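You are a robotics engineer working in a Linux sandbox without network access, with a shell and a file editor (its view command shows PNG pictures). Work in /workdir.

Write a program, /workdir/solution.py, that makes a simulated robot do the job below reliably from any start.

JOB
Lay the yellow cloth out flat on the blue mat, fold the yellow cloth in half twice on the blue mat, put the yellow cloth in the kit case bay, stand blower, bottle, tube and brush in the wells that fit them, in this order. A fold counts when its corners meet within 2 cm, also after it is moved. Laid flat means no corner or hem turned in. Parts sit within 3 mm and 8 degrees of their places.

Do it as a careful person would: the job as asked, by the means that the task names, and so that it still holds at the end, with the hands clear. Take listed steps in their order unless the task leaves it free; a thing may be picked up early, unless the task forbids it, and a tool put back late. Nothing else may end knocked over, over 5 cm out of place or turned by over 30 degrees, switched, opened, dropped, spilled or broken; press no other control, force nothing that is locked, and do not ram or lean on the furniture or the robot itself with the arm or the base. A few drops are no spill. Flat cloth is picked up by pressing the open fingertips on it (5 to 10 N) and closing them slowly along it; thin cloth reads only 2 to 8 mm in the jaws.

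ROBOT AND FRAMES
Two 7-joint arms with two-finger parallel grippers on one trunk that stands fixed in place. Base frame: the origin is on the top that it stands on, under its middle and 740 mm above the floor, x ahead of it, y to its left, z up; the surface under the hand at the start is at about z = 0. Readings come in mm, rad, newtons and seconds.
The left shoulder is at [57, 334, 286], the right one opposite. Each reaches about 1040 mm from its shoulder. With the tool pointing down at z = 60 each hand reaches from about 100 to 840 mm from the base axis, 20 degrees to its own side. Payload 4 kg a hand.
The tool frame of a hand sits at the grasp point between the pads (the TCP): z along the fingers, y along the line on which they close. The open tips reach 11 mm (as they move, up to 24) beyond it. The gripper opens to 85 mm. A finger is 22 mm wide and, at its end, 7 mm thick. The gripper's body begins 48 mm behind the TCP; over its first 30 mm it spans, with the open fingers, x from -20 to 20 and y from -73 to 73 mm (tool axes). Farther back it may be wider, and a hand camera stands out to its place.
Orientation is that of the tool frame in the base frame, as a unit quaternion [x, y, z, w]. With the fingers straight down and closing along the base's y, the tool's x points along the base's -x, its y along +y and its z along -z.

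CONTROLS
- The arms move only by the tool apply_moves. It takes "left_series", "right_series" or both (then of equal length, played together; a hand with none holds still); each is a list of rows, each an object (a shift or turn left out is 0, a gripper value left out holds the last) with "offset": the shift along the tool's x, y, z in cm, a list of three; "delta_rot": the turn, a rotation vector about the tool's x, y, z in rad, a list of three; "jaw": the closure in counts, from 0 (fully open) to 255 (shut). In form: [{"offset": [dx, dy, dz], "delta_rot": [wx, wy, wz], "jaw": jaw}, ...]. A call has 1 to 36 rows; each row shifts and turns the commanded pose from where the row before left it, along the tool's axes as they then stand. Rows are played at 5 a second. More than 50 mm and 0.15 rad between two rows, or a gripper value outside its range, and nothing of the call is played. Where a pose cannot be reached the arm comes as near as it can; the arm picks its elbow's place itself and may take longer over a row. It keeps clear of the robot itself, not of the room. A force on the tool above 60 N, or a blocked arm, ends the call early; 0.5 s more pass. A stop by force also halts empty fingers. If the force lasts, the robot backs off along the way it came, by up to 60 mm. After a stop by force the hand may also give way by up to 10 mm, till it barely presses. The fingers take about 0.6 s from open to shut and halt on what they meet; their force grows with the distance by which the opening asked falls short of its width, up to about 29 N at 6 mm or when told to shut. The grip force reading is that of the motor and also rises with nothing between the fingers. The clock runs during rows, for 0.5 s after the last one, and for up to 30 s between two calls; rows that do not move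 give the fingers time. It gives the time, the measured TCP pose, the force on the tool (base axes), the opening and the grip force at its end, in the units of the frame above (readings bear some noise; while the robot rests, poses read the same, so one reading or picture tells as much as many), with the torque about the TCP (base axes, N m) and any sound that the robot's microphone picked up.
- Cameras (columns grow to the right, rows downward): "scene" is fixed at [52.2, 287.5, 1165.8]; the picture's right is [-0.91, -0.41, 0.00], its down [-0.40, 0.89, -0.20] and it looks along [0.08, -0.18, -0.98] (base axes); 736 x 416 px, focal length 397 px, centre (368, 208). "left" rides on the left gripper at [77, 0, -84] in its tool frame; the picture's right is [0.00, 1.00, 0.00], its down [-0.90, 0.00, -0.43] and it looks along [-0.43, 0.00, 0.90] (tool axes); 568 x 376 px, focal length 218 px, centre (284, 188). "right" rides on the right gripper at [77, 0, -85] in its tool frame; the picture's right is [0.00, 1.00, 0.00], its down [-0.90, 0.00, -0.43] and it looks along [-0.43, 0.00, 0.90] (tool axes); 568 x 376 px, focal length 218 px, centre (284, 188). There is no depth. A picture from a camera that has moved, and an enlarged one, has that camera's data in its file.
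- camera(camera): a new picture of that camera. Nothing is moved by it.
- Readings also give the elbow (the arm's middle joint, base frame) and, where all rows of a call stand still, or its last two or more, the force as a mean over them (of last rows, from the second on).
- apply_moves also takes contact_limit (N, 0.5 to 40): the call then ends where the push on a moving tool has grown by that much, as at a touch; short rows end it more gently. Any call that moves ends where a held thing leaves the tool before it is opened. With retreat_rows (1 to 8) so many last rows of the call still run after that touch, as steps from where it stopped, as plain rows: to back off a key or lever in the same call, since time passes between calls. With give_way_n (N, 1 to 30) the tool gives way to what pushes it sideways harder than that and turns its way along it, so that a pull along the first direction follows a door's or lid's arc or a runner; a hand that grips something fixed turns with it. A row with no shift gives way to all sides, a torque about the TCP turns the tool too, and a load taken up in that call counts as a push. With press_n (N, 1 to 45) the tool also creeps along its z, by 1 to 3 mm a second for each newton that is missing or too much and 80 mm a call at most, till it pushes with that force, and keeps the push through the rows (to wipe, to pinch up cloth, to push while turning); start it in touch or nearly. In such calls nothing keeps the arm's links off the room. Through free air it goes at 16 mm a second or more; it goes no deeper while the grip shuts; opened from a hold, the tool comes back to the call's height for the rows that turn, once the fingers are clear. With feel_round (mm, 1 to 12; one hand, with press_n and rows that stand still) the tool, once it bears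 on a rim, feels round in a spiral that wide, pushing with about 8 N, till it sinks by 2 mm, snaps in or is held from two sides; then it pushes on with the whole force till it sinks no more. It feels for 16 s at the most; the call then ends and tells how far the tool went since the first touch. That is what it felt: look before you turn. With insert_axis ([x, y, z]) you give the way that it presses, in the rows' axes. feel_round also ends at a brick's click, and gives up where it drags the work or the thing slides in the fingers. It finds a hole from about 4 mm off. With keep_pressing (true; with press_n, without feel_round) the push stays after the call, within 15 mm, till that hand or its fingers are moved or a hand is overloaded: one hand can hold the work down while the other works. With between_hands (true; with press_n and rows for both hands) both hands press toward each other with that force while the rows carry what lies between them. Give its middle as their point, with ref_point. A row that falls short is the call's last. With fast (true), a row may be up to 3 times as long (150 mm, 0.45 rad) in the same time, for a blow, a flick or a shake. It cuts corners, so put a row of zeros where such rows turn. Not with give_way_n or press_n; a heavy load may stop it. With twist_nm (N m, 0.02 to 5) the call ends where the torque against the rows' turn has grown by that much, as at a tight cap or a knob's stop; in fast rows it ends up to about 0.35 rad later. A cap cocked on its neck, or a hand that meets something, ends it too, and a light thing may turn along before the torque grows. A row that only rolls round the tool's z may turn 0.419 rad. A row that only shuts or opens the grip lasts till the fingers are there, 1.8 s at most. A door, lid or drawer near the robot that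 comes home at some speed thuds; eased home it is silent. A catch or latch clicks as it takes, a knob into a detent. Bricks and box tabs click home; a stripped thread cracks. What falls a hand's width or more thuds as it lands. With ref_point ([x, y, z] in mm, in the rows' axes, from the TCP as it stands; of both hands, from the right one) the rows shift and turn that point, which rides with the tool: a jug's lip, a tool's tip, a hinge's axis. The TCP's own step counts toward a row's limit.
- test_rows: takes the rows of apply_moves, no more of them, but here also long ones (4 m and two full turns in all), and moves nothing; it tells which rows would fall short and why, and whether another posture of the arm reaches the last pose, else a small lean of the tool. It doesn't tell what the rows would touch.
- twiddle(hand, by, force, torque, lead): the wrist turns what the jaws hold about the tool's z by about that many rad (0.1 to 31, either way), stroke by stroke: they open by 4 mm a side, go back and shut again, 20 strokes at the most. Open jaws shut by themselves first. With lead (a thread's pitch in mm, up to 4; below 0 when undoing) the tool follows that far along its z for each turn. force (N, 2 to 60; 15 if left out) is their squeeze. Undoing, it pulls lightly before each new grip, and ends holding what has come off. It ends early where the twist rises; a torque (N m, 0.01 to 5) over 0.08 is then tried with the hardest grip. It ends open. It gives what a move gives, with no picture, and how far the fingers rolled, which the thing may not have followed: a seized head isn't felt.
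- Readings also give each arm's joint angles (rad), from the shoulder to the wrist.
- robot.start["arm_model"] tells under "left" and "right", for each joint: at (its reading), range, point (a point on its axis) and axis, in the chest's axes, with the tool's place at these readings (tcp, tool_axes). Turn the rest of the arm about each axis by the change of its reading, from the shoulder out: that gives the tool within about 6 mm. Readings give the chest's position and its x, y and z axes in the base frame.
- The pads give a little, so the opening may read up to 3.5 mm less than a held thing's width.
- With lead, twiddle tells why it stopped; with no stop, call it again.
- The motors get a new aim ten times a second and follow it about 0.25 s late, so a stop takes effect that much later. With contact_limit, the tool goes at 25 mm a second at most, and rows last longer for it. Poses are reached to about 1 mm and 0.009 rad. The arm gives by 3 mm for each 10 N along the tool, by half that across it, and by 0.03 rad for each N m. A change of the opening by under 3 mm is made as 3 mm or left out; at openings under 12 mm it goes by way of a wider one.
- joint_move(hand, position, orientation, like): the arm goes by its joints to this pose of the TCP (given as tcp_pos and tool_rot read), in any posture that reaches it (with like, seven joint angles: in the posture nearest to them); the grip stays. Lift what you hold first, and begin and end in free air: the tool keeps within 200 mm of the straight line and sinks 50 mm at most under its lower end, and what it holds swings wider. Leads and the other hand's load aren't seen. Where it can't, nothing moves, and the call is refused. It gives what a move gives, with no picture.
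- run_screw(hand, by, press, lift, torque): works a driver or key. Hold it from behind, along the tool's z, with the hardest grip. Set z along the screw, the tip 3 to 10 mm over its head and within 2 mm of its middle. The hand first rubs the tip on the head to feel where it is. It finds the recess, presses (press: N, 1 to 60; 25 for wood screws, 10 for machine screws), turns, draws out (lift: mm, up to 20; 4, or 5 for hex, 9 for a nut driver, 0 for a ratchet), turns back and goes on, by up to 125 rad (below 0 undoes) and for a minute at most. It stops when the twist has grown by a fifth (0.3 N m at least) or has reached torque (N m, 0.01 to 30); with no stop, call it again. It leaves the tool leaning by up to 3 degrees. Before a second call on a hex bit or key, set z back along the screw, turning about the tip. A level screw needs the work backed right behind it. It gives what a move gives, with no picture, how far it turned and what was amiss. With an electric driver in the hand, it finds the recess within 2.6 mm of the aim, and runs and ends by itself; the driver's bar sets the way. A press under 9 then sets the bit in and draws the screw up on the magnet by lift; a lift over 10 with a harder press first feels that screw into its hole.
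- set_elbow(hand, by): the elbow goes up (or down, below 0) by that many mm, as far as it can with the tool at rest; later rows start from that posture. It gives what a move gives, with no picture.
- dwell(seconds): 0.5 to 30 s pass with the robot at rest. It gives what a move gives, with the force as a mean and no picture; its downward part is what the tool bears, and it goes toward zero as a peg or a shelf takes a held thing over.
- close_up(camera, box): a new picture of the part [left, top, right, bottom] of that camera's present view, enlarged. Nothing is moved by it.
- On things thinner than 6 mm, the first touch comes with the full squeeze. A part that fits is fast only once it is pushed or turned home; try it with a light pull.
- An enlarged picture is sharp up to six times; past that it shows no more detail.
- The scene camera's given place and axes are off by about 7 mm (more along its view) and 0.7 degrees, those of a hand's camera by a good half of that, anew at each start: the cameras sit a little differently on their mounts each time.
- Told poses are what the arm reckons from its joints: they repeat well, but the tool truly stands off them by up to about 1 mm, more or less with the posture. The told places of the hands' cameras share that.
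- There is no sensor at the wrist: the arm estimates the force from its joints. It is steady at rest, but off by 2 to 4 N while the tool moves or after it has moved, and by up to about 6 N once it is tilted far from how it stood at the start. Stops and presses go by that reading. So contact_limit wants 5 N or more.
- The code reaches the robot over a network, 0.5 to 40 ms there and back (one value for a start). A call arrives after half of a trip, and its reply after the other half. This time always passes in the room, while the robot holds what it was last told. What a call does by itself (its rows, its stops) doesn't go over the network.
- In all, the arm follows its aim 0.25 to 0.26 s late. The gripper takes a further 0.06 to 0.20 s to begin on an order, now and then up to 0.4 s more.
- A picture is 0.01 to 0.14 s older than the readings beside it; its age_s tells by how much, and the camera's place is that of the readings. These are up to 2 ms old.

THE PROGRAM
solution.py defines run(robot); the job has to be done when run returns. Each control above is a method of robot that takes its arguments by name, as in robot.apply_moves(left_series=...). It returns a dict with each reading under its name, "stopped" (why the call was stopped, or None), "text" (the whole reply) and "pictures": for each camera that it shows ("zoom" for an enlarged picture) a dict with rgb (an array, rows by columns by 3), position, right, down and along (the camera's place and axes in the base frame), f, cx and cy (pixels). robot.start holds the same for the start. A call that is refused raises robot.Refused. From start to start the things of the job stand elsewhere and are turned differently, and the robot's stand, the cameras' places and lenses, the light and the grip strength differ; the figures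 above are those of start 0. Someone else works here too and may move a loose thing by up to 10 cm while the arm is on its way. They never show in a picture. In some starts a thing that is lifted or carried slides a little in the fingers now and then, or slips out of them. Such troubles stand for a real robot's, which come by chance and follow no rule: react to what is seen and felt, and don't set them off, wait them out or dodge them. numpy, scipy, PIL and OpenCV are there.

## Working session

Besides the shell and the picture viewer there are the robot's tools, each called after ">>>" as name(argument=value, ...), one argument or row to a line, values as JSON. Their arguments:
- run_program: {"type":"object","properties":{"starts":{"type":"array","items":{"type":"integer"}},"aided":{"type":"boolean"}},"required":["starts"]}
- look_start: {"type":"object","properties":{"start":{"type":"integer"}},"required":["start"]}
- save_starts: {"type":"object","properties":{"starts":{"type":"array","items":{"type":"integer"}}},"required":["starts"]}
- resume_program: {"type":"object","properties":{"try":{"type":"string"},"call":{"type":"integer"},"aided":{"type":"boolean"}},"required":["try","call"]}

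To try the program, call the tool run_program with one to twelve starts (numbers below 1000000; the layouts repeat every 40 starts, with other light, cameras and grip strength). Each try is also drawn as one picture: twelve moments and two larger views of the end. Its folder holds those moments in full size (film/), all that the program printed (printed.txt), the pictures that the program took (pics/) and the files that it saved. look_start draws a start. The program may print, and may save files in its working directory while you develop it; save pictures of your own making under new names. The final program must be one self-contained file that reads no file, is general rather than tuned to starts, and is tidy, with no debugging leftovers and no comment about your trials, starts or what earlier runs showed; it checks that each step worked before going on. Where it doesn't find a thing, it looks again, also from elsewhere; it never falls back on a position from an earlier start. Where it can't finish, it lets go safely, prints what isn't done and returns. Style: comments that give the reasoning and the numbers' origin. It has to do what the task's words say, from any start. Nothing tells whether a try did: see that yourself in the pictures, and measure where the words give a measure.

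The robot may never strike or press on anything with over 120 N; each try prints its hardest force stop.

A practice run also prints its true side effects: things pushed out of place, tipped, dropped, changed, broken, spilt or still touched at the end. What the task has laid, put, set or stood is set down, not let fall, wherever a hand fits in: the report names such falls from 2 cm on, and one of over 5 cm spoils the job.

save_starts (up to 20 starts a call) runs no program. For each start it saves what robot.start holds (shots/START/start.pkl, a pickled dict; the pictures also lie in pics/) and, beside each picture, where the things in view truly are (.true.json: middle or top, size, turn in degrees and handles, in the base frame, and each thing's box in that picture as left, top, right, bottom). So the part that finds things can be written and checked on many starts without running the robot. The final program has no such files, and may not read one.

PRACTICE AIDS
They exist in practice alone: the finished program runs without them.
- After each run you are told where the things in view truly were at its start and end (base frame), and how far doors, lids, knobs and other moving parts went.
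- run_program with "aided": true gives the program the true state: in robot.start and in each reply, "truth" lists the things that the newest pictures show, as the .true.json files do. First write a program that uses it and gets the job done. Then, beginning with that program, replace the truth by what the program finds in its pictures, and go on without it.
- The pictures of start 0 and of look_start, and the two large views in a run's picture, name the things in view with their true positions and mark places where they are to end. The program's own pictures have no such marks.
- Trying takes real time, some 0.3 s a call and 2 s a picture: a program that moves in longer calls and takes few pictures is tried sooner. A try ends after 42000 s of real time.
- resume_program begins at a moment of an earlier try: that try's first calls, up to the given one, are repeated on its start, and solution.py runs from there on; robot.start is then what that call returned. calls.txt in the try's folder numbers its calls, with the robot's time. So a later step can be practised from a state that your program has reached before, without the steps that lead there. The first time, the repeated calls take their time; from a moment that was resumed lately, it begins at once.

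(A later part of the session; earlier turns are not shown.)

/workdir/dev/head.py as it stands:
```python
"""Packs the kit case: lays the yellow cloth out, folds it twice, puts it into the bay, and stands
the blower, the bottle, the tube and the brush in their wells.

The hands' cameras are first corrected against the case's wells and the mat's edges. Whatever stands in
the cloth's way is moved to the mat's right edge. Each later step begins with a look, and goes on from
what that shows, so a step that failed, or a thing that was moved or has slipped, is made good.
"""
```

View /workdir/pics/a.png

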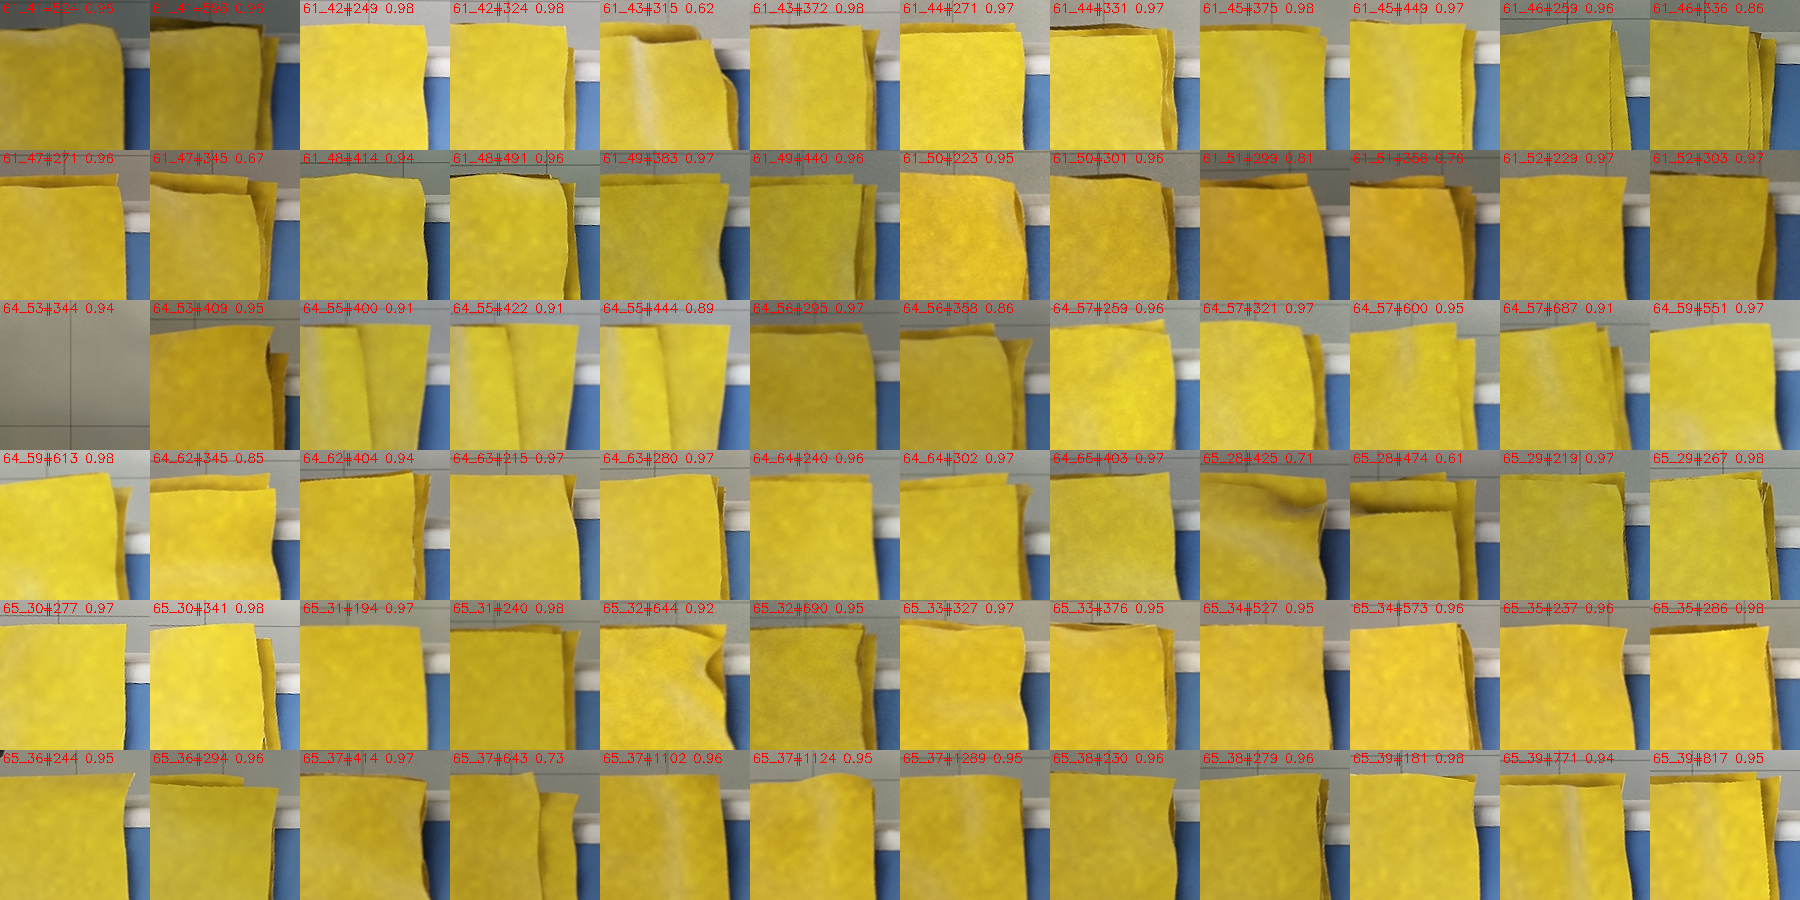

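```bash
cd /workdir/dev; wc -l *.py | tail -1; wc -l head.py core.py vision.py survey.py outline.py hang.py cloth.py parts.py main.py; cat vision.py
```

```text
 14623 total
     7 head.py
   322 core.py
   462 vision.py
   137 survey.py
   213 outline.py
    80 hang.py
   797 cloth.py
   448 parts.py
    43 main.py
  2509 total
# ---------------------------------------------------------------- cameras


class View:
    """A picture with its camera. mount corrects the told place (mm) and axes (rad), in the camera's axes."""

    def __init__(self, camera, picture, mount, mat_hue=None):
        self.camera, self.picture, self.mat_hue = camera, picture, mat_hue
        told = np.column_stack([picture["right"], picture["down"], picture["along"]])
        self.axes = told @ Rotation.from_rotvec(mount[3:]).as_matrix()
        self.position = picture["position"] + told @ mount[:3]
        self.f, self.centre = picture["f"], np.array([picture["cx"], picture["cy"]])
        self.size = np.array(picture["rgb"].shape[1::-1])

    def project(self, points):
        local = (np.asarray(points, float) - self.position) @ self.axes
        return self.centre + self.f * local[..., :2] / np.maximum(local[..., 2:], 1.0)

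    def on_plane(self, pixels, z):
        flat = (np.asarray(pixels, float) - self.centre) / self.f
        rays = at_height(flat, 1.0) @ self.axes.T
        return (self.position + rays * (z - self.position[2]) / rays[..., 2:])[..., :2]

    def shows(self, points):
        pixels = self.project(points)
        return np.all((pixels > 1) & (pixels < self.size - 1), axis=-1)

    def clear_of_hand(self, points, gap=0.28):
        """Whether the fingers leave these points in sight. As slopes off the camera's axis, their
        tips begin 0.11 to 0.16 below it, and fully open they stand 0.28 to either side."""
        slopes = (self.project(points) - self.centre) / self.f
        return (slopes[..., 1] < 0.09) | (np.abs(slopes[..., 0]) < gap) & (slopes[..., 1] < 0.65)

    def sample(self, layer, points):
        """A layer's values at a 2-D array of points in the room; 0 outside the picture."""
        pixels = (self.project(points) - 0.5).astype(np.float32)
        return cv2.remap(layer.astype(np.float32), pixels[..., 0], pixels[..., 1], cv2.INTER_LINEAR)

    @cached_property
    def rgb(self):
        return cv2.GaussianBlur(self.picture["rgb"].astype(np.float32), (0, 0), 0.6)

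    @cached_property
    def whiteness(self):
        """The weakest channel: high on white and pale grey alone, low on all colours and on black."""
        return self.rgb.min(axis=2)

    @cached_property
    def hsv(self):
        return cv2.split(cv2.cvtColor(self.rgb / 255, cv2.COLOR_RGB2HSV))

    @cached_property
    def blue(self):
        hue, saturation, value = self.hsv
        return (hue > 190) & (hue < 250) & (saturation > 0.27) & (value > 0.07)

    @cached_property
    def colours(self):
        """Masks by hue, which holds under any light. The mat's own brightness parts pale from dark,
        and the bottle's cap is 8 degrees of hue off the mat."""
        hue, saturation, value = self.hsv
        lit, mat = value > 0.07, self.blue & (hue < (self.mat_hue or 215) + 5)
        level = np.median(value[mat]) if mat.sum() > 2000 else 0.55
        blue = self.blue & (value > 0.3 * level)
        return {"blue": blue,
                "cap": blue & ~mat,
                "yellow": (hue > 35) & (hue < 80) & (saturation > 0.33) & lit,
                "deep yellow": (hue > 35) & (hue < 70) & (saturation > 0.53) & lit,  # leaves out cardboard
                "red": ((hue > 335) | (hue < 11)) & (saturation > 0.45) & lit,
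                "orange": (hue > 5) & (hue < 34) & (saturation > 0.5) & lit,
                "green": (hue > 110) & (hue < 185) & (saturation > 0.4) & lit,
                "pale": (saturation < 0.27) & (value > 0.45 * level),
                "dark": ~blue & (value < 0.7 * level) & ((saturation < 0.45) | (value < 0.15))}


class Eyes:
    """Takes pictures, and keeps each camera's correction."""

    def __init__(self, robot, arms):
        self.robot, self.arms = robot, arms
        self.mounts = {hand: np.zeros(6) for hand in HANDS}
        self.first = robot.start["pictures"]
        self.first_pose = {hand: arms.pose(hand) for hand in HANDS}
        self.mat_hues = {}

    def view(self, camera, picture):
        return View(camera, picture, self.mounts[camera], self.mat_hues.get(camera))

    def expected(self, camera):
        """The camera's present geometry, without a new picture: a hand's camera rides with the tool."""
        picture = dict(self.first[camera])
        then, now = self.first_pose[camera], self.arms.pose(camera)
        turn = now.axes @ then.axes.T
        picture.update({axis: turn @ picture[axis] for axis in ("right", "down", "along")},
                       position=now.pos + turn @ (picture["position"] - then.pos))
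        return self.view(camera, picture)

    def look(self, camera, points=None):
        """A new picture; with points, enlarged to what it takes to show them."""
        if points is not None:
            whole = self.expected(camera)
            pixels = whole.project(np.reshape(points, (-1, 3)))
            low, high = (np.clip(bound, 0, whole.size) for bound in (pixels.min(axis=0), pixels.max(axis=0)))
            share = max(np.max((high - low) / whole.size), 1 / 6)  # no more detail past six times
            if share < 0.9:
                half = share * whole.size / 2
                middle = np.clip((low + high) / 2, half, whole.size - half)
                box = [int(round(edge)) for edge in (*(middle - half), *(middle + half))]
                return self.view(camera, self.robot.close_up(camera=camera, box=box)["pictures"]["zoom"])
        view = self.view(camera, self.robot.camera(camera=camera)["pictures"][camera])
        if camera not in self.mat_hues and view.blue.mean() > 0.1:
            view.mat_hue = self.mat_hues[camera] = float(np.median(view.hsv[0][view.blue]))
        return view


def grid(low, high, pitch):
    """Points over a rectangle of the table, as rows along x by columns along y."""
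    return np.stack(np.meshgrid(*(np.arange(a, b, pitch) for a, b in zip(low, high)), indexing="ij"), axis=-1)


def box_round(centre, half, low, high):
    """The eight corners of an upright box."""
    return np.array([at_height(centre[:2] + np.array(signs) * half, z)
                     for signs in itertools.product((-1, 1), repeat=2) for z in (low, high)])


# ---------------------------------------------------------------- the kit case and the mat

# Measured in rectified close-ups, from the case's middle, with x pointing from the wells to the bay.
CASE_HALF = np.array([148.0, 115.0])
CASE_TOP, CASE_FLOOR = 28.0, 4.0
STRIP_MIDDLE, STRIP_HALF = np.array([-112.0, 0.0]), np.array([32.0, 111.0])
BAY_MIDDLE, BAY_HALF = np.array([32.0, 0.0]), np.array([110.0, 109.0])
RIM_Z = 26.7  # the foot of a well's chamfer, which is the edge that shows
WELLS = {"blower": (-80.0, 20.2), "bottle": (-14.5, 15.7), "tube": (39.0, 11.7), "brush": (85.0, 8.7)}  # y, radius


@dataclass(frozen=True, eq=False)
class Case:
    centre: np.ndarray
    turn: float

    @property
    def axes(self):
        return np.array([heading(self.turn), heading(self.turn + 90)])

    def place(self, local):
        return self.centre + np.asarray(local) @ self.axes

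    def local(self, xy):
        return (np.asarray(xy)[..., :2] - self.centre) @ self.axes.T

    def well(self, name):
        return self.place([STRIP_MIDDLE[0], WELLS[name][0]])

    def in_bay(self, xy, margin=0.0):
        return bool(np.all(np.abs(self.local(xy) - BAY_MIDDLE) < BAY_HALF - margin))

    def ground(self, xy):
        """The height of what a thing rests on there: the mat, the folded cloth in the bay, or the case's top."""
        if self.in_bay(xy):
            return CASE_FLOOR + 5
        return CASE_TOP if np.all(np.abs(self.local(xy)) < CASE_HALF) else 0.0

    def outline(self):
        return self.place(CASE_HALF * [[1, 1], [-1, 1], [-1, -1], [1, -1]])

    def strip_box(self, margin=25.0):
        return at_height(self.place(STRIP_MIDDLE + (STRIP_HALF + margin) * [[1, 1], [-1, 1], [-1, -1], [1, -1]]),
                         CASE_TOP)


def match_case(view, turns=range(-60, 61, 4)):
    """The case, to a few mm, by matching its pale strip with the four dark wells; and the match (0 to 1)."""
    pitch, reach = 3.0, 135.0
    points = grid((-60, -400), (660, 720), pitch)
    plan = view.sample(view.whiteness, at_height(points, CASE_TOP))
    best = (None, 0.0)
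    for turn in turns:
        local = Case(np.zeros(2), turn).local(grid((-reach, -reach), (reach + 1, reach + 1), pitch))
        pale = np.all(np.abs(local) < STRIP_HALF, axis=-1)
        for y, radius in WELLS.values():
            pale &= np.linalg.norm(local - [0, y], axis=-1) > radius
        used = np.all(np.abs(local) < STRIP_HALF + [25, 5], axis=-1).astype(np.float32)
        pattern = used * (pale - pale.sum() / used.sum()).astype(np.float32)
        total, squares, product = (cv2.matchTemplate(image, kernel, cv2.TM_CCORR)
                                   for image, kernel in ((plan, used), (plan ** 2, used), (plan, pattern)))
        spread = np.maximum(squares - total ** 2 / used.sum(), 100.0 * used.sum())  # a floor of 10 grey levels
        scores = product / np.sqrt(spread * np.sum(pattern ** 2))
        peak = np.unravel_index(np.argmax(scores), scores.shape)
        if scores[peak] > best[1]:
            best = (Case(points[peak] + reach - STRIP_MIDDLE[0] * heading(turn), turn), float(scores[peak]))
    return best


def measure_well(view, guess, radius):
    """The middle of an empty well near guess, from its rim; None if most of the rim doesn't show."""
    rays = heading(np.arange(0, 360, 7.5)).T
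    centre = np.array(guess, float)
    for play in (8.0, 3.5):
        radii = np.arange(radius + play, radius - play, -0.1)
        points = at_height(centre + rays[:, None] * radii[:, None], RIM_Z)
        profiles = ndimage.gaussian_filter1d(view.sample(view.whiteness, points), 3, axis=1)
        level = np.percentile(profiles[:, 0], 75)
        rim = []
        for ray, profile, seen in zip(rays, profiles, view.shows(points).all(axis=1)):
            # Coming from the pale top, the rim is the steepest place of the first clear fall.
            fallen = np.flatnonzero(profile < 0.75 * profile[0])
            if seen and profile[0] > 0.7 * level and len(fallen):
                near = slice(max(fallen[0] - 10, 0), fallen[0] + 10)
                rim.append(centre + ray * radii[near][np.argmin(np.gradient(profile)[near])])
        if len(rim) < len(rays) / 2:
            return None
        fit = least_squares(lambda c: np.linalg.norm(rim - c[:2], axis=1) - c[2], [*centre, radius],
                            loss="cauchy", f_scale=0.3)
        centre = fit.x[:2]
    round_enough = np.sum(np.abs(fit.fun) < 0.7) > 0.6 * len(rays) and abs(fit.x[2] - radius) < 1.2 + 0.04 * radius
    return centre if round_enough else None


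def measure_wells(view, case, names=WELLS):
    found = {name: measure_well(view, case.well(name), WELLS[name][1]) for name in names}
    return {name: centre for name, centre in found.items() if centre is not None}


def fit_case(case, wells):
    """The case moved onto the measured wells; one well alone leaves its turn as it was."""
    def misfit(x):
        moved = Case(x[:2], x[2])
        return np.concatenate([moved.well(name) - centre for name, centre in wells.items()]
                              + [[0.05 * (x[2] - case.turn)]])
    x = least_squares(misfit, [*case.centre, case.turn]).x
    return Case(x[:2], x[2])


def mat_border(view, axis):
    """Points where the blue ends at the mat's white border: its far edge (axis 0) or right edge (axis 1)."""
    out, across = (np.arange(300.0, 800.0, 0.5), np.arange(-300.0, 200.0, 20.0)) if axis == 0 else \
                  (np.arange(-150.0, -650.0, -0.5), np.arange(150.0, 470.0, 15.0))
    points = np.stack(np.meshgrid(out, across), axis=-1)[..., ::1 - 2 * axis]
    blue, white = (view.sample(layer, at_height(points, 0)) for layer in (view.colours["blue"], view.whiteness))
    seen, border = view.shows(at_height(points, 0)), []
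    for line in range(len(across)):
        # The mat's edge has 15 mm of blue before it and something brighter right behind it.
        solid = np.flatnonzero(ndimage.minimum_filter1d(blue[line], 30, origin=14) > 0.5)
        if len(solid) and solid[-1] + 14 < len(out) and seen[line, solid[-1] + 14]:
            near = slice(solid[-1] - 8, solid[-1] + 14)
            low, high = white[line, near].min(), white[line, near].max()
            if high > 1.4 * low:
                border.append(points[line, near][np.argmax(white[line, near] > (low + high) / 2)])
    return np.reshape(border, (-1, 2))


def calibrate(eyes, views, case):
    """Corrects the cameras so that all views agree on the wells and on the mat's two free edges.
    Returns the case and the mat's far x and right y."""
    # The stated errors of place (mm) and axes (rad) hold back what the views don't settle.
    doubt = np.array([4.0] * 3 + [0.007] * 3)
    borders = [[mat_border(view, axis) for axis in (0, 1)] for view in views]
    edges = []
    for axis in (0, 1):
        # Things that stand before an edge give stray points; the edge is where most points agree.
        places = np.concatenate([pair[axis][:, axis] for pair in borders])
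        backing = np.sum(np.abs(places[:, None] - places) < 6, axis=1)
        if backing.max(initial=0) < 8:
            raise Trouble("the edges of the blue mat weren't found")
        edges.append(places[np.argmax(backing)])
    sightings = []
    for view, pair in zip(views, borders):
        rough, match = match_case(view, [case.turn + more for more in (-2, 0, 2)])
        wells = measure_wells(view, rough) if match > 0.5 else {}
        pair = [pair[axis][np.abs(pair[axis][:, axis] - edges[axis]) < 14] for axis in (0, 1)]
        sightings.append((view, list(wells), view.project(at_height(np.reshape(list(wells.values()), (-1, 2)), RIM_Z)),
                          [view.project(at_height(border, 0)) for border in pair]))
    for hand in HANDS:
        if not any(view.camera == hand and len(names) >= 3 for view, names, _, _ in sightings):
            raise Trouble(f"the {hand} camera didn't find the wells")

    def misfit(x):
        mounts, moved = dict(zip(HANDS, x[:12].reshape(2, 6) * doubt)), Case(x[12:14], x[14])
        normals, errors = Case(np.zeros(2), x[17]).axes, [x[:12]]
        for old, names, wells, borders in sightings:
            view = View(old.camera, old.picture, mounts[old.camera])
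            # Weighted so that a well counts as 0.7 mm off (the arm's own error), a whole edge as 1 mm.
            truly = np.reshape([moved.well(name) for name in names], (-1, 2))
            errors.append((view.on_plane(wells, RIM_Z) - truly).ravel() / 0.7)
            errors += [(view.on_plane(borders[axis], 0) @ normals[axis] - x[15 + axis]) / 3.0 for axis in (0, 1)]
        return np.concatenate(errors)

    start = np.concatenate([np.zeros(12), case.centre, [case.turn], edges, [0.0]])
    x = least_squares(misfit, least_squares(misfit, start).x, loss="cauchy", f_scale=1.5).x
    eyes.mounts = dict(zip(HANDS, x[:12].reshape(2, 6) * doubt))
    return Case(x[12:14], x[14]), x[15], x[16]


# ---------------------------------------------------------------- blower, bottle, tube and brush

# Each is a stack of cones, measured in side views: (lower z, radius, upper z, radius, colour).
SHAPES = {
    "blower": [(0, 19, 24, 19, "red"), (24, 19, 33, 23, "red"), (33, 23, 46, 25, "red"), (46, 25, 58, 22.5, "red"),
               (58, 22.5, 68, 17, "red"), (68, 17, 75, 7, "red"), (75, 6, 84, 4.5, "dark"), (84, 3, 116, 1.8, "dark")],
    "bottle": [(0, 15, 57, 15, "pale"), (57, 15, 60, 12.5, "pale"), (60, 9, 80, 9, "cap")],
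    "tube": [(0, 11, 66, 11, "green"), (66, 12, 80, 12, "pale")],
    "brush": [(0, 8, 46, 8, "orange"), (46, 6.5, 54, 6.5, "pale"), (54, 5.5, 66, 6.5, "dark"), (66, 6.5, 74, 4, "dark")],
}
RING = heading(np.arange(0, 360, 15)).T
BY_CASE = ("dark", "pale")  # the colours that surround a thing at the case


@dataclass(frozen=True, eq=False)
class Thing:
    name: str
    foot: np.ndarray
    axis: np.ndarray

    @property
    def height(self):
        return SHAPES[self.name][-1][2]

    @property
    def radius(self):
        return max(cone[1] for cone in SHAPES[self.name])

    @property
    def upright(self):
        return self.axis[2] > np.cos(np.radians(20))

    def point(self, height):
        return self.foot + height * self.axis

    @cached_property
    def rims(self):
        """Points round the lower and upper end of each of its cones."""
        across = unit(np.cross(self.axis, [0.6, 0.48, 0.64]))  # any direction off its axis will do
        ring = RING @ [across, np.cross(self.axis, across)]
        return np.array([np.vstack([self.point(z0) + r0 * ring, self.point(z1) + r1 * ring])
                         for z0, r0, z1, r1, _ in SHAPES[self.name]])

    @cached_property
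    def balls(self):
        """Balls that fill it, and points on its rims."""
        heights = np.arange(4.0, self.height, 8.0)
        profile = np.reshape([cone[:4] for cone in SHAPES[self.name]], (-1, 2)).T
        radii = np.minimum(np.interp(heights, *profile), np.minimum(heights, self.height - heights))
        rims = self.rims[:, ::3].reshape(-1, 3)
        return np.vstack([self.foot + heights[:, None] * self.axis, rims]), np.append(radii, np.zeros(len(rims)))

    def box(self, margin):
        middle = self.point(self.height / 2)
        half = self.radius + margin + np.abs(self.axis[:2]) * self.height / 2
        return box_round(middle, half, self.foot[2] - 10, self.point(self.height)[2] + 10)


def standing(name, xy, z=0.0):
    return Thing(name, at_height(xy, z), UP)


def lying(name, middle, pointing, z=0.0):
    """A thing on its side. The blower's bulb lifts its axis: 6 mm over the 46 from its foot."""
    slope = 6 / 46 if name == "blower" else 0.0
    axis = unit(at_height(heading(pointing), slope))
    return Thing(name, at_height(middle - 40 * axis[:2], z + SHAPES[name][0][1]), axis)


def agreement(view, thing, around_too=("dark",)):
    """How well the thing, drawn into the view, covers its colours and no more: up to 1. Some colours
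    may be found around it too: fingers and shadows are dark, and the wells' strip is pale."""
    cones, outlines = SHAPES[thing.name], view.project(thing.rims) - 0.5
    eye = (view.position - thing.foot) @ thing.axis
    far_first = sorted(range(len(cones)), key=lambda i: -abs((cones[i][0] + cones[i][2]) / 2 - eye))
    rim = int(np.clip(3.0 * view.f / np.linalg.norm(thing.point(40) - view.position), 2, 12))  # 3 mm
    low = np.maximum(outlines.min(axis=(0, 1)).astype(int) - rim, 0)
    high = np.minimum(outlines.max(axis=(0, 1)).astype(int) + rim + 2, view.size)
    if np.any(high - low < 2 * rim + 2):
        return 0.0
    drawn = np.zeros((high - low)[::-1], np.uint8)
    colours = list(dict.fromkeys(cone[4] for cone in cones))
    for i in far_first:
        hull = cv2.convexHull(np.round((outlines[i] - low) * 16).astype(np.int32))
        cv2.fillConvexPoly(drawn, hull, 1 + colours.index(cones[i][4]), shift=4)
    window = np.s_[low[1]:high[1], low[0]:high[0]]
    score = 0.0
    for label, colour in enumerate(colours, 1):
        mask, part = view.colours[colour][window], drawn == label
        around = (cv2.dilate(part.astype(np.uint8), np.ones((2 * rim + 1,) * 2, np.uint8)) > 0) & (drawn == 0)
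        spill = mask[around].mean() if around.any() and colour not in around_too else 0.0
        if colour == "green" and np.sum(mask & part) > 0.15 * part.sum():  # the tube wears a white label
            mask = mask | view.colours["pale"][window]
        score += np.sum(mask & part) - spill * part.sum()
    area = cv2.contourArea(cv2.convexHull(outlines.reshape(-1, 2).astype(np.float32)))
    return score / max(np.count_nonzero(drawn), 0.7 * area, 1.0)


def refine(views, make, start, steps, rounds=5, result=None, around_too=("dark",)):
    """Climbs from start, with steps that halve each round, to the x whose thing make(x) the views
    agree with best. Returns that thing, or result(x), and the agreement."""
    def score(x):
        thing = make(x)
        return sum(agreement(view, thing, around_too) for view in views) / len(views)
    x, best = np.array(start, float), score(np.array(start, float))
    for halving in range(rounds):
        moves = np.vstack([np.diag(steps), -np.diag(steps)]) / 2 ** halving
        for _ in range(8):
            scores = [score(x + move) for move in moves]
            if max(scores) <= best:
                break
            x, best = x + moves[np.argmax(scores)], max(scores)
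    return (result or make)(x), best


def in_well(view, name, well):
    """Whether the view shows the thing in its well. A free fit would slide off onto the pale strip, so only
    the well's own place is tried. The bottle is as pale as that strip, but it hides the dark hole."""
    places = grid(well - 2, well + 3, 2.0).reshape(-1, 2)
    hole = view.sample(view.colours["dark"], at_height(well + WELLS[name][1] / 2 * RING[None], CASE_TOP))
    return hole.mean() < 0.7 and max(agreement(view, standing(name, place, CASE_FLOOR), BY_CASE) for place in places) > 0.6


def candidates(view, name, low, high):
    """Places inside the rectangle at which the view has a patch of the thing's telling colours."""
    marks = {"blower": [("red", 42)], "bottle": [("pale", 35), ("cap", 72)],
             "tube": [("green", 30), ("pale", 76)], "brush": [("orange", 28)]}[name]
    places = []
    for colour, z in marks:
        inside = np.zeros(view.size[::-1], np.uint8)
        rectangle = grid(low, np.add(high, 1), 20.0).reshape(-1, 2)
        seen = rectangle[view.shows(at_height(rectangle, z))]
        if len(seen) < 3:
            continue
        cv2.fillConvexPoly(inside, cv2.convexHull(view.project(at_height(seen, z)).astype(np.int32)), 1)
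        _, _, stats, middles = cv2.connectedComponentsWithStats(view.colours[colour] * inside)
        spots = view.on_plane(middles[1:] + 0.5, z)
        depth = (at_height(spots, z) - view.position) @ view.axes[:, 2]
        areas = stats[1:, cv2.CC_STAT_AREA] * (depth / view.f) ** 2  # mm2
        places += [spots[i] for i in np.argsort(-areas) if 40 < areas[i] < 9000][:4]
    return places


def find_thing(views, name, low, high, ground):
    """The thing, standing or fallen, inside the rectangle, and how well the two best views agree with it."""
    def rated(thing):
        scores = sorted(agreement(view, thing) for view in views if view.shows(thing.point(40)))
        return (float(np.mean(scores[-2:])) if scores else 0.0), thing

    def best_of(guesses, make, steps):
        results = []
        for x in sorted(guesses, key=lambda x: -rated(make(x))[0])[:3]:
            showing = [view for view in views if view.shows(make(x).point(40))]
            if showing:
                results.append(rated(refine(showing, make, x, steps, rounds=4)[0]))
        return max(results, key=lambda result: result[0], default=(0.0, None))

    places = [place for view in views for place in candidates(view, name, low, high)]
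    score, thing = best_of(places, lambda x: standing(name, x, ground(x)), [6.0, 6.0])
    if score < 0.7:
        guesses = [(*place, pointing) for place in places for pointing in range(0, 360, 45)]
        fallen = best_of(guesses, lambda x: lying(name, x[:2], x[2], ground(x)), [10.0, 10.0, 20.0])
        if fallen[0] > score + 0.05:
            score, thing = fallen
    return thing, score
```

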